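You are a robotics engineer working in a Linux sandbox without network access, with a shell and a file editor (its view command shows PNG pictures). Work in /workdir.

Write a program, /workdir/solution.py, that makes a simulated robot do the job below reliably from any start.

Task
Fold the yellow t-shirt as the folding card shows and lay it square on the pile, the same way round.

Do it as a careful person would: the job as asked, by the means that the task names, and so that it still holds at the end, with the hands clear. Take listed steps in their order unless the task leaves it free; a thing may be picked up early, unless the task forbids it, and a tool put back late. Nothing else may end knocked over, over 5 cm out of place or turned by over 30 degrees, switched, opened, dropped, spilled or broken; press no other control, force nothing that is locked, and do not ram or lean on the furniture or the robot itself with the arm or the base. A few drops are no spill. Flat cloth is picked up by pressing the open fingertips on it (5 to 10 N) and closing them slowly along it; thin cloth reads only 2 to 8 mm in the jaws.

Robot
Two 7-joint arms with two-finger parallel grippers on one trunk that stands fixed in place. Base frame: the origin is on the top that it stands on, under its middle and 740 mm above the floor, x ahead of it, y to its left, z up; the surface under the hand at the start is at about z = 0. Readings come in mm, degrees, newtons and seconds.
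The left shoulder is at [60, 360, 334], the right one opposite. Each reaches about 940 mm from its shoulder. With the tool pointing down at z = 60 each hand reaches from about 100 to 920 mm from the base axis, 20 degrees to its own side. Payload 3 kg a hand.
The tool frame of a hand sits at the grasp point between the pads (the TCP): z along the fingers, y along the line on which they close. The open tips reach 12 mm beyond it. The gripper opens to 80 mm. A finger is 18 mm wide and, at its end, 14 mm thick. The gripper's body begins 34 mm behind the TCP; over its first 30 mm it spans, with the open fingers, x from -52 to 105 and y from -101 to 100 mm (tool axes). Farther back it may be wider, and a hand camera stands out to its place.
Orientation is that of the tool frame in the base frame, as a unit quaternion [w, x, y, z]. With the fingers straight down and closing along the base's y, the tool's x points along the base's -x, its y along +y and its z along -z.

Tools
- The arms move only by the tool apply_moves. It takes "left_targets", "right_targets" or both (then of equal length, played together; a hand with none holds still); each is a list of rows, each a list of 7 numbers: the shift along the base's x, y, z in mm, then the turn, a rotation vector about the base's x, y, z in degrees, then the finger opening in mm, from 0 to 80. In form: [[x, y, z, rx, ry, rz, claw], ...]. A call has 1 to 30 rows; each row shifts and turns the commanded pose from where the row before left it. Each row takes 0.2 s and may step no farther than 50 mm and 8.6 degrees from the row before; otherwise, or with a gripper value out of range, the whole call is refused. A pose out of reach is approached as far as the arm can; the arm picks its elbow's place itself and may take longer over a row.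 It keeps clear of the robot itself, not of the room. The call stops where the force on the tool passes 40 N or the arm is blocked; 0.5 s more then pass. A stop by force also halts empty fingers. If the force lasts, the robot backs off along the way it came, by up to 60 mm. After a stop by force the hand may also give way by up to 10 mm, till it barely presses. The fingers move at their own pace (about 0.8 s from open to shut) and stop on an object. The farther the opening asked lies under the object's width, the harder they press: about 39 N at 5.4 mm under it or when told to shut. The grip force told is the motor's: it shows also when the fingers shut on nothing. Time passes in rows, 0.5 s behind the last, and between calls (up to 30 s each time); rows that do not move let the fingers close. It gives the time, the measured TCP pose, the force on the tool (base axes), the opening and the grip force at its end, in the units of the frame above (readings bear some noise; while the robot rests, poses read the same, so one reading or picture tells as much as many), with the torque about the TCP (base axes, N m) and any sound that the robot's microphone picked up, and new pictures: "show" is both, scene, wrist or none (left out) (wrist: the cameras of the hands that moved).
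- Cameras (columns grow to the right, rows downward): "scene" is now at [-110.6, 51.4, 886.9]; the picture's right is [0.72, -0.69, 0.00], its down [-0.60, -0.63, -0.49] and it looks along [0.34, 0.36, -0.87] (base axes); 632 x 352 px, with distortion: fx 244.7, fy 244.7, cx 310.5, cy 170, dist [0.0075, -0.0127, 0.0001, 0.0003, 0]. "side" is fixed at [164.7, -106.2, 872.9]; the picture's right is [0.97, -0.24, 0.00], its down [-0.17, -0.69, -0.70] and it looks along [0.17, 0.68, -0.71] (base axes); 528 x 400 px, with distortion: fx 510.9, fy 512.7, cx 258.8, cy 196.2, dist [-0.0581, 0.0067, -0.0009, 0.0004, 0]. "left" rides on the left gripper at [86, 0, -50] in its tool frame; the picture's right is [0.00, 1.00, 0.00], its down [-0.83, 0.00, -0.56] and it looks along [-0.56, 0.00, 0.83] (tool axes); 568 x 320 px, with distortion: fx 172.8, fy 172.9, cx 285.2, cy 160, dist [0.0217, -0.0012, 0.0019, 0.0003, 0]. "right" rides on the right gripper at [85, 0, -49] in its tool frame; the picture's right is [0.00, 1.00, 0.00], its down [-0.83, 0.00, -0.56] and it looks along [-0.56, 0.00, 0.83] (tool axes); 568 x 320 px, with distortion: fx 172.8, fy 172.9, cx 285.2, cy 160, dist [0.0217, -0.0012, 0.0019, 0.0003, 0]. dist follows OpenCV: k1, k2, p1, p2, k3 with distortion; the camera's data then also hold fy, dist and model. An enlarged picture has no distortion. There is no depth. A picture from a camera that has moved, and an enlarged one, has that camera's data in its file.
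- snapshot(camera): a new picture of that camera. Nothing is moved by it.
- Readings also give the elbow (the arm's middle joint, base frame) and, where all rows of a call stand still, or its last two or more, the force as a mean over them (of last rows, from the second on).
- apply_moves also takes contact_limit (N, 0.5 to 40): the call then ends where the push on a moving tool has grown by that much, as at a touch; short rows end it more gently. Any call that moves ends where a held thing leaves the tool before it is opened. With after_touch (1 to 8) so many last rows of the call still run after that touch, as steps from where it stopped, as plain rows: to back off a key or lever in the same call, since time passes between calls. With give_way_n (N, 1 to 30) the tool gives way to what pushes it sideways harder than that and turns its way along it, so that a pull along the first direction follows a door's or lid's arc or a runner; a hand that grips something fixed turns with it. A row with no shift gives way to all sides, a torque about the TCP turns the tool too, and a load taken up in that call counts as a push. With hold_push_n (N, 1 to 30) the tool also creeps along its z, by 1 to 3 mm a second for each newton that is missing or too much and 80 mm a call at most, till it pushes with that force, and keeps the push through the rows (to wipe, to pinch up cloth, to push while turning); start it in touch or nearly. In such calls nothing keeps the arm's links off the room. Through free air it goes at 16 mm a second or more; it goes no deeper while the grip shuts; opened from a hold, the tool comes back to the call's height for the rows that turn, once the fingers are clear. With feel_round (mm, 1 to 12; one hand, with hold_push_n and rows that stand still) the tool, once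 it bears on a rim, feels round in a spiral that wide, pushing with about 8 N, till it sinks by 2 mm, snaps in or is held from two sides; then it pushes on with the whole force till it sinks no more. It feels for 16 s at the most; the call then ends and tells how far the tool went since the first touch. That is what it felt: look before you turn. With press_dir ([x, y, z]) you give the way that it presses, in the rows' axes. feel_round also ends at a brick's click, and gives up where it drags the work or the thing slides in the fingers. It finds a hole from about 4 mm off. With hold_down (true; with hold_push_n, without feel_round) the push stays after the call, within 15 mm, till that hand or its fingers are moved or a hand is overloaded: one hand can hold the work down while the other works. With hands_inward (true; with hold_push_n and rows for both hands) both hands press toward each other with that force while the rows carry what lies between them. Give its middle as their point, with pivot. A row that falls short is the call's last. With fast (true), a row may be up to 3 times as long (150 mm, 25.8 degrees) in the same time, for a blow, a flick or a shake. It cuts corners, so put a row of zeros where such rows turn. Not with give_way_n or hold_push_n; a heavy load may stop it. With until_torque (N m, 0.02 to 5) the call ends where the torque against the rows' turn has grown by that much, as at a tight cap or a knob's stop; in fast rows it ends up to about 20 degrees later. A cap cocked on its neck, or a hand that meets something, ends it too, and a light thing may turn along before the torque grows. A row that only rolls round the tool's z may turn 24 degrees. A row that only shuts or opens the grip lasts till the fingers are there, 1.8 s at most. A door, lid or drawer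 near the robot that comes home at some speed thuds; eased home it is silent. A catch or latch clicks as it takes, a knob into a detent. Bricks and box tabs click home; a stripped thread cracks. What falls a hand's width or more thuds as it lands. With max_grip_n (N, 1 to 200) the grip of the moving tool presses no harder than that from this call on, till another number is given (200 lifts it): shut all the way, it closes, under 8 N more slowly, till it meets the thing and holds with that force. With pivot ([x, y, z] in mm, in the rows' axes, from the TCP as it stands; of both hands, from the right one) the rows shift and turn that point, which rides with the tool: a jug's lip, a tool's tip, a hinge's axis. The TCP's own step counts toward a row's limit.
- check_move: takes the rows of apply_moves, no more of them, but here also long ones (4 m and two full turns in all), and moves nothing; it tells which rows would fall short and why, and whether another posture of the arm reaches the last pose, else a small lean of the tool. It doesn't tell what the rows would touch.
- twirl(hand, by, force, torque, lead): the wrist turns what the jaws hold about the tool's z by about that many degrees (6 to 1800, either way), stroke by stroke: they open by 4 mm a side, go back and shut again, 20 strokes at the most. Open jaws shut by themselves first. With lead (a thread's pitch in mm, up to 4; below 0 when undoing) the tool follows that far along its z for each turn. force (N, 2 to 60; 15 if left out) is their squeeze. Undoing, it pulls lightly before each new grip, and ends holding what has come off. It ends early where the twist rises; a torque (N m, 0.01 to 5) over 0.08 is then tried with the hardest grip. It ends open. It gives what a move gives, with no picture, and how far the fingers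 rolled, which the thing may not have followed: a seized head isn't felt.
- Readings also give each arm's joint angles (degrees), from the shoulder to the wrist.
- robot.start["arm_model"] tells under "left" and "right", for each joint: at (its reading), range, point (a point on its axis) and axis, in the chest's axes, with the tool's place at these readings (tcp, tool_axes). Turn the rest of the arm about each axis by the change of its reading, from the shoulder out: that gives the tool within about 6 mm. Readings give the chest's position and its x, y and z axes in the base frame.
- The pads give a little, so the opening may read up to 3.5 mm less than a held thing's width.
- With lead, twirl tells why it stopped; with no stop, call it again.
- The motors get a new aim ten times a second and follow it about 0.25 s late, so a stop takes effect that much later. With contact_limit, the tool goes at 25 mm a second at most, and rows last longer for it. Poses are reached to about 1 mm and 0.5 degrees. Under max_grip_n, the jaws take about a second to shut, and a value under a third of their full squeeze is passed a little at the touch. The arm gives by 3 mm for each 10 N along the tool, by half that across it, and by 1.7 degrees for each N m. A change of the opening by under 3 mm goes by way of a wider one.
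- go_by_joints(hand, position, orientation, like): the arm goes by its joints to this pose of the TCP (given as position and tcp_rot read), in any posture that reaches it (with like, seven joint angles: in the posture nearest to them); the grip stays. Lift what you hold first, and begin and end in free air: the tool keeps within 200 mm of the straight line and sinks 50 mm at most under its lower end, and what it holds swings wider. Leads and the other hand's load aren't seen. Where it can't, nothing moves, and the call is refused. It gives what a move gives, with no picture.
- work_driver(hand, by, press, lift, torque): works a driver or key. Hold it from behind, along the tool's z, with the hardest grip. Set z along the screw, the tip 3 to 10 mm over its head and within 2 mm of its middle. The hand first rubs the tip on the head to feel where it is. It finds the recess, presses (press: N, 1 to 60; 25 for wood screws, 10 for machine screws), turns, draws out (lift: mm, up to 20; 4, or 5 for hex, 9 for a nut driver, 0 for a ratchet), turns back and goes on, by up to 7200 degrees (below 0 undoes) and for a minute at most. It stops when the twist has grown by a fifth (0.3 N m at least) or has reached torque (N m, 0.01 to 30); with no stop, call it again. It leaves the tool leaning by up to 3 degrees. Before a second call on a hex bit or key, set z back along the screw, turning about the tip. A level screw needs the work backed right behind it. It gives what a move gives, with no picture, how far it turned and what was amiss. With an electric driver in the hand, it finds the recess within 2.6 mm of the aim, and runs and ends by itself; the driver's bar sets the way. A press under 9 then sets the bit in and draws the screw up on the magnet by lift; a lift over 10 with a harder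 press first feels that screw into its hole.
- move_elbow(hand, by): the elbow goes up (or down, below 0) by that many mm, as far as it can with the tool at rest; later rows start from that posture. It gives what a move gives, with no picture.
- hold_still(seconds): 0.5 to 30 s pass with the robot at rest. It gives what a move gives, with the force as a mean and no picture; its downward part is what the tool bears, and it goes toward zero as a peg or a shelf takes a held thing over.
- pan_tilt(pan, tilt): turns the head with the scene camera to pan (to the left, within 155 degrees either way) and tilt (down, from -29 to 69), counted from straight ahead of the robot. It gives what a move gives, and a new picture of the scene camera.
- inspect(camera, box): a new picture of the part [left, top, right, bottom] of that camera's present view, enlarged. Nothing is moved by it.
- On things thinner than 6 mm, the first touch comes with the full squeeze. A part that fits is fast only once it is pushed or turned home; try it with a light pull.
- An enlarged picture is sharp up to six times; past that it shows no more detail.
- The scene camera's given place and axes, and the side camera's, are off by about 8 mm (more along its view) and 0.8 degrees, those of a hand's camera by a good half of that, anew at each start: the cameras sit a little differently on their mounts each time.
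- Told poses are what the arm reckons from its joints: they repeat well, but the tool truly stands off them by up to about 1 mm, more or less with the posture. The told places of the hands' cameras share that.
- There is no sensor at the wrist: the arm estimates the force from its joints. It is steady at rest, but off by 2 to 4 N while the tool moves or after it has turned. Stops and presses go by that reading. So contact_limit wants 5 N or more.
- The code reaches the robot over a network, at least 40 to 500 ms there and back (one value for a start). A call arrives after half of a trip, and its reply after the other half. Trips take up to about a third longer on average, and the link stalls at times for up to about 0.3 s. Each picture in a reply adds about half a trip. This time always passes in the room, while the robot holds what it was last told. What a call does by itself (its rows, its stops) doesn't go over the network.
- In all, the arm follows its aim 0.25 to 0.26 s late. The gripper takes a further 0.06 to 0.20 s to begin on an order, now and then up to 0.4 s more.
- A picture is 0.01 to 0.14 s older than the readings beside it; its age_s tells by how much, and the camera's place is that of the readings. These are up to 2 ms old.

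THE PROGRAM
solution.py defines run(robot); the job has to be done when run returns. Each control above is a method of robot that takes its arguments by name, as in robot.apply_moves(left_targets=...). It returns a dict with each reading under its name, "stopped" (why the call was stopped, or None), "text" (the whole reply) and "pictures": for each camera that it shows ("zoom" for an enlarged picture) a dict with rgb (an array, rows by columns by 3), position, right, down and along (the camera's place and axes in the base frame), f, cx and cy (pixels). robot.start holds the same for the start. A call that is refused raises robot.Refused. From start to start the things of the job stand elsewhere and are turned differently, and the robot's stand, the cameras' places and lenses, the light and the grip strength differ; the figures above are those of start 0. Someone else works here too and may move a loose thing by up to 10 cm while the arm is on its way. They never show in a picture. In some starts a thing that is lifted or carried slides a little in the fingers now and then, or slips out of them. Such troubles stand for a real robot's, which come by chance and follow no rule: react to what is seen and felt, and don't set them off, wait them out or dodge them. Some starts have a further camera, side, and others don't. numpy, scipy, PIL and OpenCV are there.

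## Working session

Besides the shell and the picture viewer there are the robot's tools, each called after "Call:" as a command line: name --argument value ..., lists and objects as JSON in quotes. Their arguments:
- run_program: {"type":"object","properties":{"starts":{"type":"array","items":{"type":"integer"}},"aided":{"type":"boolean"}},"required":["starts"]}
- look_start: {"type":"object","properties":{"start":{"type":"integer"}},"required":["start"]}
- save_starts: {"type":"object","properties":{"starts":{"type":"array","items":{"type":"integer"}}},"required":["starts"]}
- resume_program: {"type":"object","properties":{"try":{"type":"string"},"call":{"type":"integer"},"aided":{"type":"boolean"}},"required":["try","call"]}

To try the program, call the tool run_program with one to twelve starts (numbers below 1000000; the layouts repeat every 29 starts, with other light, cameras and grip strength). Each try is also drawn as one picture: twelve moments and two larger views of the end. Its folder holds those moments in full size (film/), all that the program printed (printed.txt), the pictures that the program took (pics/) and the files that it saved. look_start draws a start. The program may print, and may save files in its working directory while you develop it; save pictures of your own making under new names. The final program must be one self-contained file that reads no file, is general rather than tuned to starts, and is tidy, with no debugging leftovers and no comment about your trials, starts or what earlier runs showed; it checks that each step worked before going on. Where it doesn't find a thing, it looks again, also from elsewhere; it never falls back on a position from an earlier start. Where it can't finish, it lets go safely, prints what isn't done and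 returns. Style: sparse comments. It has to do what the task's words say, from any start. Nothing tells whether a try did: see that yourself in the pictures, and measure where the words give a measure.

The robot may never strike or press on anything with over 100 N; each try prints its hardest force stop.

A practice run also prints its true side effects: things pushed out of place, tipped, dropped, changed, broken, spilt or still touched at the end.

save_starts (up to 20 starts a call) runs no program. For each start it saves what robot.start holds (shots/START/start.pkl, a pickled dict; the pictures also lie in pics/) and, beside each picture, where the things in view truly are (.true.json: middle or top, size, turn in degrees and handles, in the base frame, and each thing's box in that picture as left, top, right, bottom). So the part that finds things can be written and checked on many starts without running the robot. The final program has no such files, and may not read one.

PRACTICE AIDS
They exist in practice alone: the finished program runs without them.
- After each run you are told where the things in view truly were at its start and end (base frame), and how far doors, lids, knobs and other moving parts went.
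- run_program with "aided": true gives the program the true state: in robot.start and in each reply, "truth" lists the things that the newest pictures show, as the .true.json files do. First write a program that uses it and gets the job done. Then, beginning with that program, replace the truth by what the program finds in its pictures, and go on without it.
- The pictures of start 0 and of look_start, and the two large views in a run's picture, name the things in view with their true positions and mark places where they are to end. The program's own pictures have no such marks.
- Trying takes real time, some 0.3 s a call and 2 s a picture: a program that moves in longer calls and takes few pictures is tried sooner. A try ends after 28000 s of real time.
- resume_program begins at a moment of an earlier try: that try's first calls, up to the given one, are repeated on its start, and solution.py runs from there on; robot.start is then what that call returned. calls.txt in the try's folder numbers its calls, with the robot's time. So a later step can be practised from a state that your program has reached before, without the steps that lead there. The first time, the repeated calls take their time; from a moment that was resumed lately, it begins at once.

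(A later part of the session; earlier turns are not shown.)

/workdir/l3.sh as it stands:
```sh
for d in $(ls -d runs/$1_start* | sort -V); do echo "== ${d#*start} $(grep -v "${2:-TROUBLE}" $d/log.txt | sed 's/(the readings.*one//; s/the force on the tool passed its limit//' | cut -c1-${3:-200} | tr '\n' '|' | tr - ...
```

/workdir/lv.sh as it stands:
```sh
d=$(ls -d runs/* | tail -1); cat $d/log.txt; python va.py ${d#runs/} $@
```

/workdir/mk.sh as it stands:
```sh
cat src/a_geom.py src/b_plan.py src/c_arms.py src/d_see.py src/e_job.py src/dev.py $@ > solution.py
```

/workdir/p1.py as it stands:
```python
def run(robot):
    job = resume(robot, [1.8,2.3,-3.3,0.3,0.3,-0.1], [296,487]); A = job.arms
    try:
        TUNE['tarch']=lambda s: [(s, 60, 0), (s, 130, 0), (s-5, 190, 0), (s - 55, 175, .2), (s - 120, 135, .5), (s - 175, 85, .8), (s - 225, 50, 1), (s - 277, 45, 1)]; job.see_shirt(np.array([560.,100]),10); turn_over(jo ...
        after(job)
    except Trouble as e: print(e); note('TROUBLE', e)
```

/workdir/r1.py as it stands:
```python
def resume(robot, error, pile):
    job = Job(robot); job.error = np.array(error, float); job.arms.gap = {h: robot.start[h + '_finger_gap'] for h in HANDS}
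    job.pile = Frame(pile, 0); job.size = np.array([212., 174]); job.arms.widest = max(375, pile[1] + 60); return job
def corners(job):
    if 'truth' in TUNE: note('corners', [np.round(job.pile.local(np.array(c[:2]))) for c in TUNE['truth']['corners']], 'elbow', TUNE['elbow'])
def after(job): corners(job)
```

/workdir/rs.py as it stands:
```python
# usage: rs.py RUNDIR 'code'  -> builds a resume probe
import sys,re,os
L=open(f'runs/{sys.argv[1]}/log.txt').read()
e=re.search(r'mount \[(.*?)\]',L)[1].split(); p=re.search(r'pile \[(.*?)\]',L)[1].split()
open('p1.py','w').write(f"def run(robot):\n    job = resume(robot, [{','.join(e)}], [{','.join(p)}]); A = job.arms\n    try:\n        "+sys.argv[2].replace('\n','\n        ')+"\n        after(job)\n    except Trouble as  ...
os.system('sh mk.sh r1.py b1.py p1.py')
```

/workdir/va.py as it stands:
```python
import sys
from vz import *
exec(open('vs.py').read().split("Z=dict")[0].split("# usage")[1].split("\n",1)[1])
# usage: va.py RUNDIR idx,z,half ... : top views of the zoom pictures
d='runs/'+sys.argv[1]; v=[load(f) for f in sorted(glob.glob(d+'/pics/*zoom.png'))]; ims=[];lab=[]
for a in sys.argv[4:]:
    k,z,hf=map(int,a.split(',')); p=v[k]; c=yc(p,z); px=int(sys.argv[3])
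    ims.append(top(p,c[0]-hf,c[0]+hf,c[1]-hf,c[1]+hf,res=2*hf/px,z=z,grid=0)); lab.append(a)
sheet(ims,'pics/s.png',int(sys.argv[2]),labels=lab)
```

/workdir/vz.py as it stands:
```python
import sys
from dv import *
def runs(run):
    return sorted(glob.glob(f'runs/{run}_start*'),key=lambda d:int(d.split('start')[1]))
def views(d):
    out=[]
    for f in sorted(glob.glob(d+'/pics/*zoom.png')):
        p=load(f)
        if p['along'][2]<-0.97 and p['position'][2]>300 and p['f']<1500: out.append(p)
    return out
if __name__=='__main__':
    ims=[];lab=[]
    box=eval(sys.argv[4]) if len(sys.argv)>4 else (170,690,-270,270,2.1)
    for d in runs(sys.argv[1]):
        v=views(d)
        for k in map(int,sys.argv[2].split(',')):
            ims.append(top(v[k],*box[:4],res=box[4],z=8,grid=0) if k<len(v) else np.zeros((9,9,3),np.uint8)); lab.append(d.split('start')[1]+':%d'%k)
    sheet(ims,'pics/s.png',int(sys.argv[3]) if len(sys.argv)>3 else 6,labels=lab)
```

Call:
run_program --starts '[1,21,6,14,27,25,4,2,8,17,0,7]' --aided true

```text
start 1: the program ran to its end; ended at 101 s after 49 calls; force stops 0; side effects: child tee is still touched; picture: runs/042_start1/film.png
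truly, at the start (base frame, mm): yellow t-shirt middle [436.0, 301.0, 2.0], its own corners (two of the hem, then the upper outer ends) [[193.0, 450.0, 2.0], [217.0, 118.0, 2.0], [568.0, 57.0, 3.0], [533.0, 560.0, 3.0]], the middle of its top edge [638.0, 315.0, 2.0], 100% lying open; folded red t-shirt middle [249.0, 595.0, 31.0], turned -64.0 degrees; folded blue t-shirt middle [256.0, 601.0, 10.0], turned -67.0 degrees; small wire guard middle [350.0, -110.0, 77.0], turned -90.0 degrees; leaflet middle [689.0, -200.0, 133.0], turned -90.0 degrees; black thumb nut middle [436.0, -196.0, 70.0], turned -90.0 degrees; cracked propeller middle [350.0, -110.0, 40.0], turned -70.0 degrees; black thumb nut middle [264.0, -24.0, 70.0], turned -90.0 degrees; exhaust fan middle [350.0, -110.0, 37.0], turned -90.0 degrees; folding card middle [657.0, 755.0, 107.0], turned -91.0 degrees
truly, at the end (base frame, mm): yellow t-shirt middle [494.0, 277.0, 9.0], its own corners (two of the hem, then the upper outer ends) [[302.0, 230.0, 30.0], [293.0, 314.0, 36.0], [613.0, 266.0, 5.0], [586.0, 290.0, 36.0]], the middle of its top edge [690.0, 288.0, 2.0], 50% lying open; black thumb nut middle [264.0, -24.0, 70.0], turned -90.0 degrees; folded red t-shirt middle [249.0, 595.0, 31.0], turned -64.0 degrees; folded blue t-shirt middle [256.0, 601.0, 10.0], turned -67.0 degrees; exhaust fan middle [350.0, -110.0, 37.0], turned -90.0 degrees; cracked propeller middle [350.0, -110.0, 40.0], turned -70.0 degrees; spinner nut middle [350.0, -110.0, 61.0], turned -90.0 degrees; small wire guard middle [350.0, -110.0, 77.0], turned -90.0 degrees; black thumb nut middle [436.0, -196.0, 70.0], turned -90.0 degrees
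Not done: stopped in row 3 (left hand): the arm was blocked (arm near the other arm); the commanded pose is now the measured one

start 21: the program ran to its end; ended at 222 s after 101 calls; force stops 0; side effects: none; picture: runs/042_start21/film.png
truly, at the start (base frame, mm): yellow t-shirt middle [436.0, 300.0, 2.0], its own corners (two of the hem, then the upper outer ends) [[193.0, 450.0, 2.0], [217.0, 118.0, 2.0], [568.0, 57.0, 3.0], [533.0, 560.0, 3.0]], the middle of its top edge [639.0, 315.0, 2.0], 100% lying open; small wire guard middle [350.0, -110.0, 77.0], turned -90.0 degrees; spinner nut middle [350.0, -110.0, 61.0], turned -90.0 degrees; black thumb nut middle [264.0, -24.0, 70.0], turned -90.0 degrees; folded red t-shirt middle [260.0, 601.0, 31.0], turned -119.0 degrees; black thumb nut middle [436.0, -196.0, 70.0], turned -90.0 degrees; cracked propeller middle [350.0, -110.0, 40.0], turned -70.0 degrees; exhaust fan middle [350.0, -110.0, 37.0], turned -90.0 degrees; folded blue t-shirt middle [268.0, 604.0, 10.0], turned -122.0 degrees; folding card middle [649.0, 738.0, 107.0], turned -94.0 degrees; leaflet middle [689.0, -200.0, 133.0], turned -90.0 degrees
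truly, at the end (base frame, mm): yellow t-shirt middle [237.0, 613.0, 53.0], its own corners (two of the hem, then the upper outer ends) [[353.0, 597.0, 52.0], [300.0, 522.0, 52.0], [264.0, 623.0, 64.0], [242.0, 581.0, 47.0]], the middle of its top edge [321.0, 554.0, 49.0], 29% lying open; folded red t-shirt middle [260.0, 601.0, 31.0], turned -119.0 degrees; folded blue t-shirt middle [268.0, 604.0, 10.0], turned -122.0 degrees; black thumb nut middle [436.0, -196.0, 70.0], turned -90.0 degrees; scrap tray middle [472.0, -350.0, 13.0], turned -90.0 degrees; new propeller middle [270.0, -335.0, 13.0], turned -93.0 degrees

start 6: the program ran to its end; ended at 208 s after 93 calls; force stops 0; side effects: none; picture: runs/042_start6/film.png
truly, at the start (base frame, mm): yellow t-shirt middle [436.0, 201.0, 2.0], its own corners (two of the hem, then the upper outer ends) [[193.0, 350.0, 2.0], [217.0, 18.0, 2.0], [568.0, -43.0, 3.0], [533.0, 460.0, 3.0]], the middle of its top edge [638.0, 215.0, 2.0], 100% lying open; folded red t-shirt middle [250.0, 525.0, 31.0], turned -88.0 degrees; folding card middle [651.0, 646.0, 107.0], turned -93.0 degrees; folded blue t-shirt middle [260.0, 529.0, 10.0], turned -91.0 degrees; small wire guard middle [350.0, -210.0, 77.0], turned -90.0 degrees; spinner nut middle [350.0, -210.0, 61.0], turned -90.0 degrees; leaflet middle [689.0, -300.0, 133.0], turned -90.0 degrees; black thumb nut middle [436.0, -296.0, 70.0], turned -90.0 degrees; cracked propeller middle [350.0, -210.0, 40.0], turned -70.0 degrees; black thumb nut middle [264.0, -124.0, 70.0], turned -90.0 degrees; exhaust fan middle [350.0, -210.0, 37.0], turned -90.0 degrees
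truly, at the end (base frame, mm): yellow t-shirt middle [225.0, 532.0, 53.0], its own corners (two of the hem, then the upper outer ends) [[326.0, 568.0, 51.0], [327.0, 466.0, 46.0], [244.0, 551.0, 67.0], [231.0, 511.0, 47.0]], the middle of its top edge [325.0, 540.0, 53.0], 29% lying open; black thumb nut middle [436.0, -296.0, 70.0], turned -90.0 degrees; folded red t-shirt middle [250.0, 525.0, 31.0], turned -88.0 degrees; folded blue t-shirt middle [260.0, 529.0, 10.0], turned -91.0 degrees; small wire guard middle [350.0, -210.0, 77.0], turned -90.0 degrees; scrap tray middle [472.0, -450.0, 13.0], turned -90.0 degrees; spinner nut middle [350.0, -210.0, 61.0], turned -90.0 degrees; new propeller middle [270.0, -435.0, 13.0], turned -93.0 degrees; cracked propeller middle [350.0, -210.0, 40.0], turned -70.0 degrees; exhaust fan middle [350.0, -210.0, 37.0], turned -90.0 degrees; leaflet middle [689.0, -300.0, 133.0], turned -90.0 degrees

start 14: the program ran to its end; ended at 94 s after 46 calls; force stops 0; side effects: child tee is still touched; picture: runs/042_start14/film.png
truly, at the start (base frame, mm): yellow t-shirt middle [436.0, 200.0, 2.0], its own corners (two of the hem, then the upper outer ends) [[193.0, 350.0, 2.0], [217.0, 18.0, 2.0], [568.0, -43.0, 3.0], [533.0, 460.0, 3.0]], the middle of its top edge [639.0, 215.0, 2.0], 100% lying open; folded red t-shirt middle [241.0, 547.0, 31.0], turned -85.0 degrees; small wire guard middle [350.0, -210.0, 77.0], turned -90.0 degrees; folding card middle [689.0, 535.0, 107.0], turned -90.0 degrees; spinner nut middle [350.0, -210.0, 61.0], turned -90.0 degrees; folded blue t-shirt middle [253.0, 555.0, 10.0], turned -87.0 degrees; cracked propeller middle [350.0, -210.0, 40.0], turned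 -70.0 degrees; exhaust fan middle [350.0, -210.0, 37.0], turned -90.0 degrees; black thumb nut middle [436.0, -296.0, 70.0], turned -90.0 degrees
truly, at the end (base frame, mm): yellow t-shirt middle [481.0, 182.0, 15.0], its own corners (two of the hem, then the upper outer ends) [[346.0, 129.0, 100.0], [315.0, 208.0, 74.0], [568.0, 159.0, 5.0], [568.0, 187.0, 44.0]], the middle of its top edge [669.0, 192.0, 2.0], 45% lying open; black thumb nut middle [264.0, -124.0, 70.0], turned -90.0 degrees; folded red t-shirt middle [241.0, 547.0, 31.0], turned -85.0 degrees; small wire guard middle [350.0, -210.0, 77.0], turned -90.0 degrees; spinner nut middle [350.0, -210.0, 61.0], turned -90.0 degrees; folded blue t-shirt middle [253.0, 555.0, 10.0], turned -87.0 degrees; cracked propeller middle [350.0, -210.0, 40.0], turned -70.0 degrees; exhaust fan middle [350.0, -210.0, 37.0], turned -90.0 degrees
Not done: a pose is out of reach

start 27: the program ran to its end; ended at 98 s after 47 calls; force stops 0; side effects: child tee is still touched; picture: runs/042_start27/film.png
truly, at the start (base frame, mm): yellow t-shirt middle [452.0, 175.0, 2.0], its own corners (two of the hem, then the upper outer ends) [[210.0, 326.0, 2.0], [232.0, -6.0, 2.0], [584.0, -68.0, 3.0], [549.0, 435.0, 3.0]], the middle of its top edge [654.0, 189.0, 2.0], 100% lying open; folding card middle [630.0, 644.0, 107.0], turned -99.0 degrees; folded red t-shirt middle [263.0, 511.0, 31.0], turned -95.0 degrees; folded blue t-shirt middle [273.0, 510.0, 10.0], turned -97.0 degrees; small wire guard middle [350.0, -210.0, 77.0], turned -90.0 degrees; cracked propeller middle [350.0, -210.0, 40.0], turned -70.0 degrees; exhaust fan middle [350.0, -210.0, 37.0], turned -90.0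 degrees; black thumb nut middle [436.0, -296.0, 70.0], turned -90.0 degrees
truly, at the end (base frame, mm): yellow t-shirt middle [494.0, 158.0, 16.0], its own corners (two of the hem, then the upper outer ends) [[348.0, 115.0, 95.0], [333.0, 197.0, 79.0], [596.0, 137.0, 5.0], [580.0, 172.0, 36.0]], the middle of its top edge [681.0, 168.0, 2.0], 45% lying open; black thumb nut middle [264.0, -124.0, 70.0], turned -90.0 degrees; folded red t-shirt middle [263.0, 511.0, 31.0], turned -95.0 degrees; small wire guard middle [350.0, -210.0, 77.0], turned -90.0 degrees; spinner nut middle [350.0, -210.0, 61.0], turned -90.0 degrees; cracked propeller middle [350.0, -210.0, 40.0], turned -70.0 degrees; exhaust fan middle [350.0, -210.0, 37.0], turned -90.0 degrees; folded blue t-shirt middle [273.0, 510.0, 10.0], turned -97.0 degrees; black thumb nut middle [436.0, -296.0, 70.0], turned -90.0 degrees
Not done: a pose is out of reach

start 25: the program ran to its end; ended at 206 s after 90 calls; force stops 0; side effects: none; picture: runs/042_start25/film.png
truly, at the start (base frame, mm): yellow t-shirt middle [436.0, 100.0, 2.0], its own corners (two of the hem, then the upper outer ends) [[193.0, 250.0, 2.0], [217.0, -82.0, 2.0], [568.0, -143.0, 3.0], [533.0, 360.0, 3.0]], the middle of its top edge [639.0, 115.0, 2.0], 100% lying open; folding card middle [586.0, 550.0, 107.0], turned -91.0 degrees; folded red t-shirt middle [298.0, 484.0, 31.0], turned -116.0 degrees; folded blue t-shirt middle [307.0, 488.0, 10.0], turned -119.0 degrees; small wire guard middle [350.0, -310.0, 77.0], turned -90.0 degrees; spinner nut middle [350.0, -310.0, 61.0], turned -90.0 degrees; black thumb nut middle [264.0, -224.0, 70.0], turned -90.0 degrees; cracked propeller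 middle [350.0, -310.0, 40.0], turned -70.0 degrees; leaflet middle [689.0, -400.0, 133.0], turned -90.0 degrees; black thumb nut middle [436.0, -396.0, 70.0], turned -90.0 degrees; exhaust fan middle [350.0, -310.0, 37.0], turned -90.0 degrees
truly, at the end (base frame, mm): yellow t-shirt middle [277.0, 492.0, 53.0], its own corners (two of the hem, then the upper outer ends) [[384.0, 466.0, 52.0], [349.0, 418.0, 49.0], [298.0, 525.0, 55.0], [287.0, 467.0, 48.0]], the middle of its top edge [369.0, 437.0, 50.0], 28% lying open; black thumb nut middle [436.0, -396.0, 70.0], turned -90.0 degrees; small wire guard middle [350.0, -310.0, 77.0], turned -90.0 degrees; spinner nut middle [350.0, -310.0, 61.0], turned -90.0 degrees; folded red t-shirt middle [298.0, 484.0, 31.0], turned -116.0 degrees; cracked propeller middle [350.0, -310.0, 40.0], turned -70.0 degrees; exhaust fan middle [350.0, -310.0, 37.0], turned -90.0 degrees; folded blue t-shirt middle [307.0, 488.0, 10.0], turned -119.0 degrees; folding card middle [586.0, 550.0, 107.0], turned -91.0 degrees; black thumb nut middle [264.0, -224.0, 70.0], turned -90.0 degrees; scrap tray middle [472.0, -550.0, 13.0], turned -90.0 degrees; new propeller middle [270.0, -535.0, 13.0], turned -93.0 degrees; leaflet middle [689.0, -400.0, 133.0], turned -90.0 degrees

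start 4: the program ran to its end; ended at 109 s after 47 calls; force stops 0; side effects: child tee is still touched; picture: runs/042_start4/film.png
truly, at the start (base frame, mm): yellow t-shirt middle [436.0, 100.0, 2.0], its own corners (two of the hem, then the upper outer ends) [[193.0, 250.0, 2.0], [217.0, -82.0, 2.0], [568.0, -143.0, 3.0], [533.0, 360.0, 3.0]], the middle of its top edge [639.0, 115.0, 2.0], 100% lying open; folding card middle [662.0, 548.0, 107.0], turned -88.0 degrees; leaflet middle [689.0, -400.0, 133.0], turned -90.0 degrees; folded red t-shirt middle [292.0, 453.0, 31.0], turned -64.0 degrees; folded blue t-shirt middle [299.0, 459.0, 10.0], turned -67.0 degrees; small wire guard middle [350.0, -310.0, 77.0], turned -90.0 degrees; black thumb nut middle [436.0, -396.0, 70.0], turned -90.0 degrees; cracked propeller middle [350.0, -310.0, 40.0], turned -70.0 degrees; exhaust fan middle [350.0, -310.0, 37.0], turned -90.0 degrees
truly, at the end (base frame, mm): yellow t-shirt middle [486.0, 101.0, 25.0], its own corners (two of the hem, then the upper outer ends) [[366.0, 52.0, 116.0], [349.0, 134.0, 106.0], [595.0, 106.0, 6.0], [568.0, 132.0, 41.0]], the middle of its top edge [664.0, 106.0, 2.0], 38% lying open; black thumb nut middle [264.0, -224.0, 70.0], turned -90.0 degrees; folded red t-shirt middle [292.0, 453.0, 31.0], turned -64.0 degrees; folded blue t-shirt middle [299.0, 459.0, 10.0], turned -67.0 degrees; small wire guard middle [350.0, -310.0, 77.0], turned -90.0 degrees; spinner nut middle [350.0, -310.0, 61.0], turned -90.0 degrees; cracked propeller middle [350.0, -310.0, 40.0], turned -70.0 degrees; exhaust fan middle [350.0, -310.0, 37.0], turned -90.0 degrees; black thumb nut middle [436.0, -396.0, 70.0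], turned -90.0 degrees
Not done: a pose is out of reach

start 2: the program ran to its end; ended at 199 s after 90 calls; force stops 0; side effects: none; picture: runs/042_start2/film.png
truly, at the start (base frame, mm): yellow t-shirt middle [436.0, 1.0, 2.0], its own corners (two of the hem, then the upper outer ends) [[193.0, 150.0, 2.0], [217.0, -182.0, 2.0], [568.0, -243.0, 3.0], [533.0, 260.0, 3.0]], the middle of its top edge [639.0, 15.0, 2.0], 100% lying open; folding card middle [676.0, 372.0, 107.0], turned -86.0 degrees; folded red t-shirt middle [343.0, 393.0, 31.0], turned -120.0 degrees; folded blue t-shirt middle [352.0, 395.0, 10.0], turned -123.0 degrees; leaflet middle [689.0, -500.0, 133.0], turned -90.0 degrees; small wire guard middle [350.0, -410.0, 77.0], turned -90.0 degrees; black thumb nut middle [436.0, -496.0, 70.0], turned -90.0 degrees; spinner nut middle [350.0, -410.0, 61.0], turned -90.0 degrees; cracked propeller middle [350.0, -410.0, 40.0], turned -70.0 degrees; exhaust fan middle [350.0, -410.0, 37.0], turned -90.0 degrees; black thumb nut middle [264.0, -324.0, 70.0], turned -90.0 degrees
truly, at the end (base frame, mm): yellow t-shirt middle [320.0, 406.0, 53.0], its own corners (two of the hem, then the upper outer ends) [[413.0, 354.0, 51.0], [401.0, 325.0, 52.0], [348.0, 423.0, 65.0], [309.0, 378.0, 49.0]], the middle of its top edge [395.0, 347.0, 50.0], 28% lying open; small wire guard middle [350.0, -410.0, 77.0], turned -90.0 degrees; black thumb nut middle [436.0, -496.0, 70.0], turned -90.0 degrees; spinner nut middle [350.0, -410.0, 61.0], turned -90.0 degrees; cracked propeller middle [350.0, -410.0, 40.0], turned -70.0 degrees; exhaust fan middle [350.0, -410.0, 37.0], turned -90.0 degrees; black thumb nut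 middle [264.0, -324.0, 70.0], turned -90.0 degrees; folded red t-shirt middle [343.0, 393.0, 31.0], turned -120.0 degrees; folded blue t-shirt middle [352.0, 395.0, 10.0], turned -123.0 degrees; leaflet middle [689.0, -500.0, 133.0], turned -90.0 degrees; folding card middle [676.0, 372.0, 107.0], turned -86.0 degrees

start 8: the program ran to its end; ended at 217 s after 91 calls; force stops 0; side effects: none; picture: runs/042_start8/film.png
truly, at the start (base frame, mm): yellow t-shirt middle [436.0, 0.0, 2.0], its own corners (two of the hem, then the upper outer ends) [[193.0, 150.0, 2.0], [217.0, -182.0, 2.0], [568.0, -243.0, 3.0], [533.0, 260.0, 3.0]], the middle of its top edge [639.0, 15.0, 2.0], 100% lying open; small wire guard middle [350.0, -410.0, 77.0], turned -90.0 degrees; spinner nut middle [350.0, -410.0, 61.0], turned -90.0 degrees; black thumb nut middle [264.0, -324.0, 70.0], turned -90.0 degrees; cracked propeller middle [350.0, -410.0, 40.0], turned -70.0 degrees; exhaust fan middle [350.0, -410.0, 37.0], turned -90.0 degrees; black thumb nut middle [436.0, -496.0, 70.0], turned -90.0 degrees; folded red t-shirt middle [422.0, 392.0, 31.0], turned -78.0 degrees; folded blue t-shirt middle [432.0, 404.0, 10.0], turned -81.0 degrees; folding card middle [684.0, 407.0, 107.0], turned -92.0 degrees; leaflet middle [689.0, -500.0, 133.0], turned -90.0 degrees
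truly, at the end (base frame, mm): yellow t-shirt middle [410.0, 398.0, 56.0], its own corners (two of the hem, then the upper outer ends) [[496.0, 463.0, 47.0], [506.0, 418.0, 62.0], [414.0, 409.0, 64.0], [424.0, 386.0, 46.0]], the middle of its top edge [501.0, 425.0, 65.0], 25% lying open; small wire guard middle [350.0, -410.0, 77.0], turned -90.0 degrees; black thumb nut middle [436.0, -496.0, 70.0], turned -90.0 degrees; spinner nut middle [350.0, -410.0, 61.0], turned -90.0 degrees; cracked propeller middle [350.0, -410.0, 40.0], turned -70.0 degrees; exhaust fan middle [350.0, -410.0, 37.0], turned -90.0 degrees; black thumb nut middle [264.0, -324.0, 70.0], turned -90.0 degrees; folded red t-shirt middle [422.0, 392.0, 31.0], turned -78.0 degrees; folding card middle [684.0, 407.0, 107.0], turned -92.0 degrees; folded blue t-shirt middle [432.0, 404.0, 10.0], turned -81.0 degrees; leaflet middle [689.0, -500.0, 133.0], turned -90.0 degrees

start 17: the program ran to its end; ended at 91 s after 44 calls; force stops 0; side effects: child tee is still touched; picture: runs/042_start17/film.png
truly, at the start (base frame, mm): yellow t-shirt middle [436.0, -99.0, 2.0], its own corners (two of the hem, then the upper outer ends) [[193.0, 50.0, 2.0], [217.0, -282.0, 2.0], [568.0, -343.0, 3.0], [533.0, 160.0, 3.0]], the middle of its top edge [639.0, -85.0, 2.0], 100% lying open; small wire guard middle [350.0, -510.0, 77.0], turned -90.0 degrees; black thumb nut middle [436.0, -596.0, 70.0], turned -90.0 degrees; spinner nut middle [350.0, -510.0, 61.0], turned -90.0 degrees; cracked propeller middle [350.0, -510.0, 40.0], turned -70.0 degrees; exhaust fan middle [350.0, -510.0, 37.0], turned -90.0 degrees; leaflet middle [689.0, -600.0, 133.0], turned -90.0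 degrees; black thumb nut middle [264.0, -424.0, 70.0], turned -90.0 degrees; folding card middle [627.0, 349.0, 107.0], turned -85.0 degrees; scrap tray middle [472.0, -750.0, 13.0], turned -90.0 degrees
truly, at the end (base frame, mm): yellow t-shirt middle [470.0, -126.0, 16.0], its own corners (two of the hem, then the upper outer ends) [[322.0, -176.0, 70.0], [312.0, -95.0, 91.0], [563.0, -131.0, 43.0], [580.0, -104.0, 13.0]], the middle of its top edge [658.0, -111.0, 2.0], 44% lying open; black thumb nut middle [264.0, -424.0, 70.0], turned -90.0 degrees; folded red t-shirt middle [270.0, 189.0, 31.0], turned -90.0 degrees; folded blue t-shirt middle [280.0, 192.0, 10.0], turned -93.0 degrees; small wire guard middle [350.0, -510.0, 77.0], turned -90.0 degrees; spinner nut middle [350.0, -510.0, 61.0], turned -90.0 degrees; cracked propeller middle [350.0, -510.0, 40.0], turned -70.0 degrees; exhaust fan middle [350.0, -510.0, 37.0], turned -90.0 degrees; black thumb nut middle [436.0, -596.0, 70.0], turned -90.0 degrees
Not done: a pose is out of reach

start 0: the program ran to its end; ended at 211 s after 96 calls; force stops 0; side effects: none; picture: runs/042_start0/film.png
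truly, at the start (base frame, mm): yellow t-shirt middle [436.0, 451.0, 2.0], its own corners (two of the hem, then the upper outer ends) [[193.0, 600.0, 2.0], [217.0, 268.0, 2.0], [568.0, 207.0, 3.0], [533.0, 710.0, 3.0]], the middle of its top edge [638.0, 465.0, 2.0], 100% lying open; leaflet middle [689.0, -50.0, 133.0], turned -90.0 degrees; black thumb nut middle [436.0, -46.0, 70.0], turned -90.0 degrees; small wire guard middle [350.0, 40.0, 77.0], turned -90.0 degrees; spinner nut middle [350.0, 40.0, 61.0], turned -90.0 degrees; cracked propeller middle [350.0, 40.0, 40.0], turned -70.0 degrees; exhaust fan middle [350.0, 40.0, 37.0], turned -90.0 degrees; black thumb nut middle [264.0, 126.0, 70.0], turned -90.0 degrees; scrap tray middle [472.0, -200.0, 13.0], turned -90.0 degrees
truly, at the end (base frame, mm): yellow t-shirt middle [263.0, 784.0, 56.0], its own corners (two of the hem, then the upper outer ends) [[354.0, 840.0, 51.0], [379.0, 769.0, 49.0], [283.0, 803.0, 61.0], [298.0, 772.0, 47.0]], the middle of its top edge [339.0, 804.0, 52.0], 26% lying open; folded red t-shirt middle [275.0, 783.0, 31.0], turned -83.0 degrees; folded blue t-shirt middle [287.0, 792.0, 10.0], turned -85.0 degrees; worm shaft middle [390.0, -640.0, 19.0], turned -90.0 degrees; shaft rest middle [390.0, -640.0, 11.0], turned -90.0 degrees

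start 7: the program ran to its end; ended at 107 s after 41 calls; force stops 1, the hardest at 59 N; side effects: vf frame is still touched; picture: runs/042_start7/film.png
truly, at the start (base frame, mm): yellow t-shirt middle [402.0, 426.0, 2.0], its own corners (two of the hem, then the upper outer ends) [[161.0, 578.0, 2.0], [181.0, 246.0, 2.0], [532.0, 181.0, 3.0], [501.0, 684.0, 3.0]], the middle of its top edge [604.0, 438.0, 2.0], 100% lying open; leaflet middle [639.0, -50.0, 133.0], turned -90.0 degrees; black thumb nut middle [386.0, -46.0, 70.0], turned -90.0 degrees; small wire guard middle [300.0, 40.0, 77.0], turned -90.0 degrees; spinner nut middle [300.0, 40.0, 61.0], turned -90.0 degrees; cracked propeller middle [300.0, 40.0, 40.0], turned -70.0 degrees; exhaust fan middle [300.0, 40.0, 37.0], turned -90.0 degrees; scrap tray middle [422.0, -200.0, 13.0], turned -90.0 degrees; black thumb nut middle [214.0, 126.0, 70.0], turned -90.0 degrees
truly, at the end (base frame, mm): yellow t-shirt middle [375.0, 429.0, 8.0], its own corners (two of the hem, then the upper outer ends) [[408.0, 198.0, 12.0], [317.0, 212.0, 7.0], [389.0, 567.0, 9.0], [377.0, 487.0, 27.0]], the middle of its top edge [399.0, 627.0, 2.0], 55% lying open; black thumb nut middle [214.0, 126.0, 70.0], turned -90.0 degrees; exhaust fan middle [300.0, 40.0, 37.0], turned -90.0 degrees; cracked propeller middle [300.0, 40.0, 40.0], turned -70.0 degrees; spinner nut middle [300.0, 40.0, 61.0], turned -90.0 degrees; small wire guard middle [300.0, 40.0, 77.0], turned -90.0 degrees; black thumb nut middle [386.0, -46.0, 70.0], turned -90.0 degrees; leaflet middle [639.0, -50.0, 133.0], turned -90.0 degrees; worm shaft middle [340.0, -640.0, 19.0], turned -90.0 degrees; scrap tray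 middle [422.0, -200.0, 13.0], turned -90.0 degrees; new propeller middle [220.0, -185.0, 13.0], turned -93.0 degrees; shaft rest middle [340.0, -640.0, 11.0], turned -90.0 degrees
Not done: stopped in row 6 (left hand): the force on the tool passed its limit at 59 N (the readings are from after the stop); the commanded pose is now the measured one
```

```bash
cd /workdir && sh l3.sh 042 'mount\|spread\|^pile\|top 8.0\|ready\|half\|lower' 330; python vs.py 042 21,6,25,2,8,0 packet,bundle,placed 6 260
```

```text
== 0 tune 35 54|shut [3.3 3.1]|top 31|shut [3.5 4]|top 44|strip [400 450] 86 432 185 [[179 185 187 184 184]]|shut [4.4]|top 53|packet [407 550] 84 225 181 [[225 184]]|shut [4.4]|top 68|bundle [407 462] 264 [211 176] [[211 180]]|top 68|top 65|top 64|shut [7.7]|top 95|placed [-0.3 -0.5] 2.4 [202 184] [[-101 103] [-94 94]]|corners [[-92 89] [-88 -97] [107 -88] [91 95]] elbow 641|
== 1 tune 45 54|shut [4 4.4]|!! refused right it found no way there; nothing moved [400 -430 400] [67 32 0.8 93 -0.2 55 71]|top 29|shut [4 3.6]|top 37|strip [484 277] 1.6 430 183 [[179 183 183 183 185]]|shut [5.2 6.6]|!! [stopped in row 3 (left hand): the arm was blocked (arm near the other arm); the commanded pose is now the measured one] [[309 346 34] [69 15.2 -54 168 87 25 -158]] [[319 198 32] [63 38 1.9 114 2.9 23 -30]]|TROUBLE stopped in row 3 (left hand): the arm was blocked (arm near the other arm); the commanded pose is now the measured one|
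== 2 tune 35 46|shut [3.4 3.1]|top 30|shut [3.4 4]|top 41|strip [448 20] -0 431 184 [[176 180 185 185 188]]|shut [4.7 4]|top 42|packet [547 21] 3.3 218 186 [[218 187]]|shut [7.1 5.6]|top 40|bundle [452 10.3] 185 [205 185] [[205 186]]|top 40|top 38|shut [8.7]|top 76|placed [-13.7 -0.5] -5.1 [211 187] [[-124 95] [-100 96]]|corners [[-127 -80] [81 -107] [98 64] [-97 97]] elbow 416|
== 4 tune 45 62|shut [2.7 3.4]|top 36|shut [3.8 4.1]|top 42|strip [459 102] 0.8 431 186 [[179 188 189 185 185]]|shut [4.3 6.5]|!! [left hand out of reach, approached as far as the arm can: row 8 (row 8: joint 6, 7 at its end (1 is at the shoulder); short by 20 mm and 0 degrees)] [[362 175 107] [-26 32 62 134 146 -33 -208]] [[389 26 120] [29 14.9 19.1 137 6.1 28 -49]]|TROUBLE a pose is out of reach|
== 6 tune 45 54|shut [2.4 3.5]|top 34|shut [3.5 4.2]|top 42|strip [465 180] 4.2 425 194 [[191 197 195 190 179]]|shut [3.8 4.2]|top 41|packet [559 187] 5.9 224 193 [[224 194]]|shut [7.7 8.8]|top 39|bundle [449 175] 187 [202 191] [[202 194]]|top 39|top 39|shut [7.3]|top 81|placed [-14.3 0.7] -4 [206 206] [[-119 91] [-110 105]]|corners [[-116 -88] [74 -115] [76 100] [-94 105]] elbow 451|
== 7 tune 45 62|shut [3.5 3.8]|top 36|shut [3.4 4.2]|top 40|strip [375 417] 85 433 190 [[190 191 192 185 183]]|!! [stopped in row 6 (left hand): at 59 N ] [[361 236 29] [29 15.8 -2.2 168 11.3 -9.6 11.1]] [[400 -430 400] [-11.8 -39 0.1 144 0.2 74 -12]]|TROUBLE stopped in row 6 (left hand): at 59 N |
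== 8 tune 45 54|shut [4.7 3.7]|top 34|shut [3.2 3.5]|top 41|strip [448 21] 0.2 434 187 [[180 187 191 189 188]]|shut [4.6 3.8]|top 57|packet [552 20] 6.1 221 187 [[221 189]]|shut [6.6 5.3]|top 43|bundle [441 3.4] 187 [206 188] [[206 193]]|top 43|top 40|shut [9.7]|top 88|placed [-0.3 7.9] 5.6 [202 189] [[-101 106] [-95 107]]|corners [[-96 96] [-81 -99] [115 -63] [63 104]] elbow 404|
== 14 tune 55 62|shut [3.2 3.4]|top 30|shut [3.1 4.3]|top 45|strip [466 183] 2.2 429 184 [[183 186 186 185 182]]|shut [5.2 4.5]|!! [left hand out of reach, approached as far as the arm can: row 5 (row 5: joint 6, 7 at its end (1 is at the shoulder); short by 21 mm and 1 degrees)] [[327 250 69] [-37 38 61 142 138 -33 -209]] [[352 104 83] [46 24 11 129 4.9 25 -41]]|TROUBLE a pose is out of reach|
== 17 tune 55 62|shut [5.1 3.9]|top 34|shut [4.2 3.9]|top 43|strip [454 -128] 4.2 434 187 [[182 188 189 185 182]]|shut [5.4 7.2]|!! [right hand out of reach, approached as far as the arm can: row 5 (row 5: joint 6, 7 at its end (1 is at the shoulder); short by 7 mm and 0 degrees)] [[330 -62 83] [44 18.9 12.4 139 6.1 18.9 -36]] [[335 -212 78] [-31 37 63 140 138 -33 -208]]|TROUBLE a pose is out of reach|
== 21 tune 55 62|shut [3.5 3.2]|top 30|shut [4.1 3.5]|top 41|strip [482 272] 1 435 191 [[192 191 189 191 188]]|shut [4.6 3.5]|top 45|packet [574 274] 2.2 228 192 [[228 195]]|top 37|nearer [525 224] 0.3 231 190|shut [10.8 9.5]|top 41|bundle [405 220] 174 [210 193] [[210 194]]|top 41|top 36|shut [7.6]|top 73|placed [-14 -0.7] -6.3 [213 191] [[-123 90] [-107 100]]|corners [[-124 -84] [71 -112] [94 83] [-103 95]] elbow 623|
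== 25 tune 55 54|shut [3.6 3.3]|top 31|shut [3.6 4.2]|top 46|strip [458 106] 1.4 433 189 [[189 192 191 183 182]]|shut [6.9 6.6]|top 43|packet [556 108] 3.2 223 185 [[223 189]]|shut [8.1 8.4]|top 44|bundle [456 99] 185 [199 187] [[199 191]]|top 44|top 41|shut [6.6]|top 73|placed [-11.7 -5.3] -5.5 [210 191] [[-120 95] [-105 95]]|corners [[-123 -89] [72 -111] [99 70] [-98 96]] elbow 467|
== 27 tune 35 54|shut [4.9 3.8]|top 29|shut [3.8 3.8]|top 38|strip [475 161] 1.3 430 188 [[180 191 188 188 185]]|shut [5.9 7]|!! [left hand out of reach, approached as far as the arm can: row 5 (row 5: joint 6, 7 at its end (1 is at the shoulder); short by 8 mm and 0 degrees)] [[347 234 78] [-36 37 63 140 138 -33 -209]] [[364 82 83] [45 23 9.6 131 5.8 24 -43]]|TROUBLE a pose is out of reach|
```

View /workdir/pics/s.png

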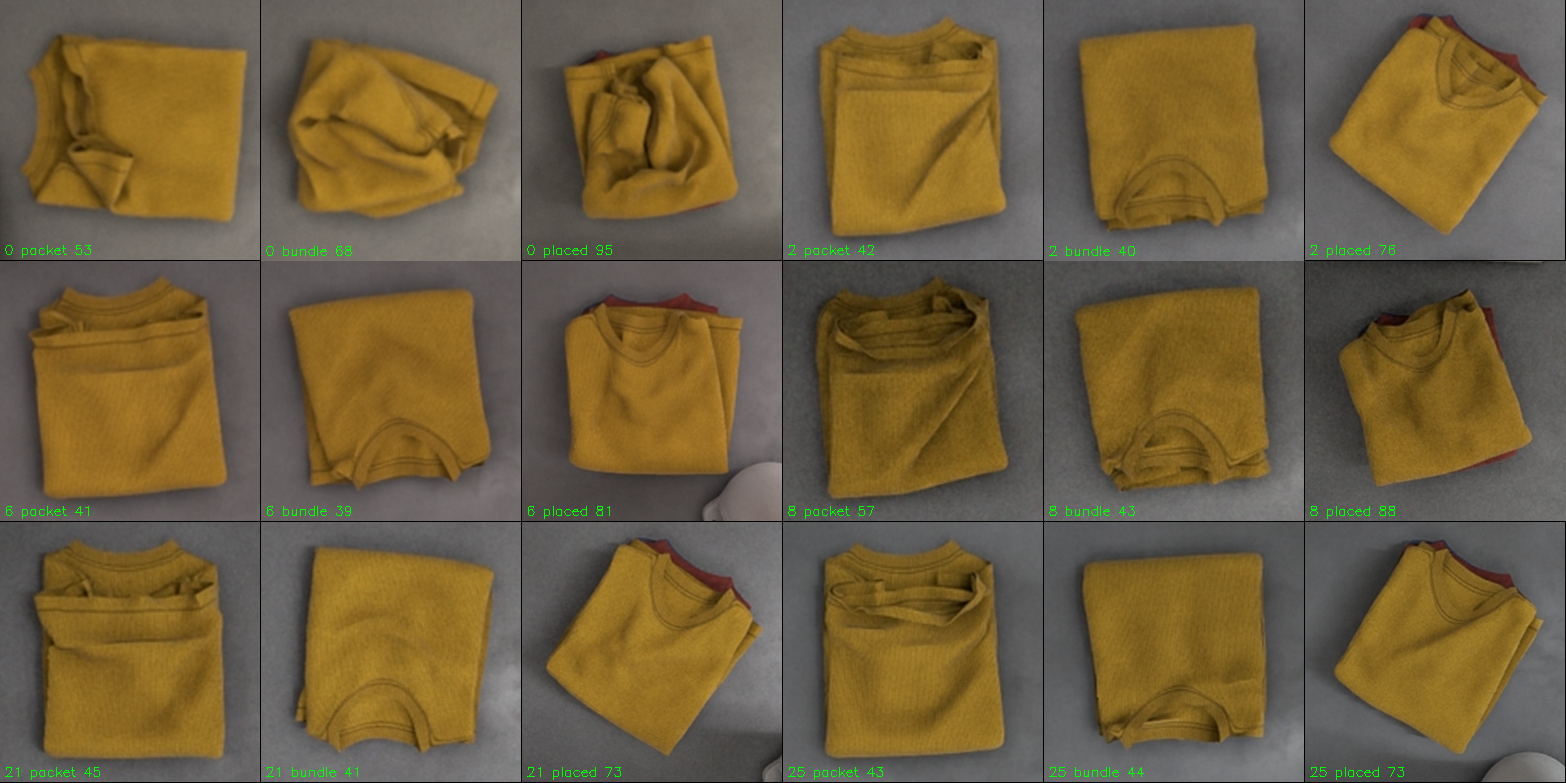

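```bash
cd /workdir && grep inspect runs/042_start0/calls.txt | head -8; grep inspect runs/042_start1/calls.txt | tail -2; sed -i "s/r1.py b1.py p1.py/r1.py p1.py/" rs.py
python rs.py 042_start0 "s,size=box_frame(job.see_shirt(np.array([400.,450]),10),87); g=Frame([262,465],-22).moved(217,0); job.slide(s,g,{LEFT:0}); s,size=box_frame(job.see_shirt(g.origin,10),-22); note('slid',g.local(s.origin),s.angle,size)"
```

```text
4 6.8 s inspect
6 12.6 s inspect
8 18.0 s inspect
10 20.4 s inspect
25 61.5 s inspect
39 99.5 s inspect
51 123.8 s inspect
65 150.3 s inspect
27 58.0 s inspect
41 84.7 s inspect
```

Call:
resume_program --try "042_start0" --call 39 --aided true

```text
start 0: the program ran to its end; ended at 120 s after 11 calls; force stops 0; side effects: none; picture: runs/043_start0/film.png
truly, at the start (base frame, mm): yellow t-shirt middle [436.0, 451.0, 2.0], its own corners (two of the hem, then the upper outer ends) [[193.0, 600.0, 2.0], [217.0, 268.0, 2.0], [568.0, 207.0, 3.0], [533.0, 710.0, 3.0]], the middle of its top edge [638.0, 465.0, 2.0], 100% lying open; leaflet middle [689.0, -50.0, 133.0], turned -90.0 degrees; black thumb nut middle [436.0, -46.0, 70.0], turned -90.0 degrees; small wire guard middle [350.0, 40.0, 77.0], turned -90.0 degrees; spinner nut middle [350.0, 40.0, 61.0], turned -90.0 degrees; cracked propeller middle [350.0, 40.0, 40.0], turned -70.0 degrees; exhaust fan middle [350.0, 40.0, 37.0], turned -90.0 degrees; black thumb nut middle [264.0, 126.0, 70.0], turned -90.0 degrees; scrap tray middle [472.0, -200.0, 13.0], turned -90.0 degrees
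truly, at the end (base frame, mm): yellow t-shirt middle [475.0, 376.0, 8.0], its own corners (two of the hem, then the upper outer ends) [[257.0, 370.0, 19.0], [259.0, 425.0, 16.0], [585.0, 353.0, 5.0], [580.0, 385.0, 39.0]], the middle of its top edge [669.0, 348.0, 2.0], 50% lying open; worm shaft middle [390.0, -640.0, 19.0], turned -90.0 degrees; shaft rest middle [390.0, -640.0, 11.0], turned -90.0 degrees
```

```bash
cd /workdir && sh lv.sh 3 400 1,10,260 2,10,260
```

```text
  top 44
  top 42
slid [0.5 -4.9] -8.9 [427 178]
```

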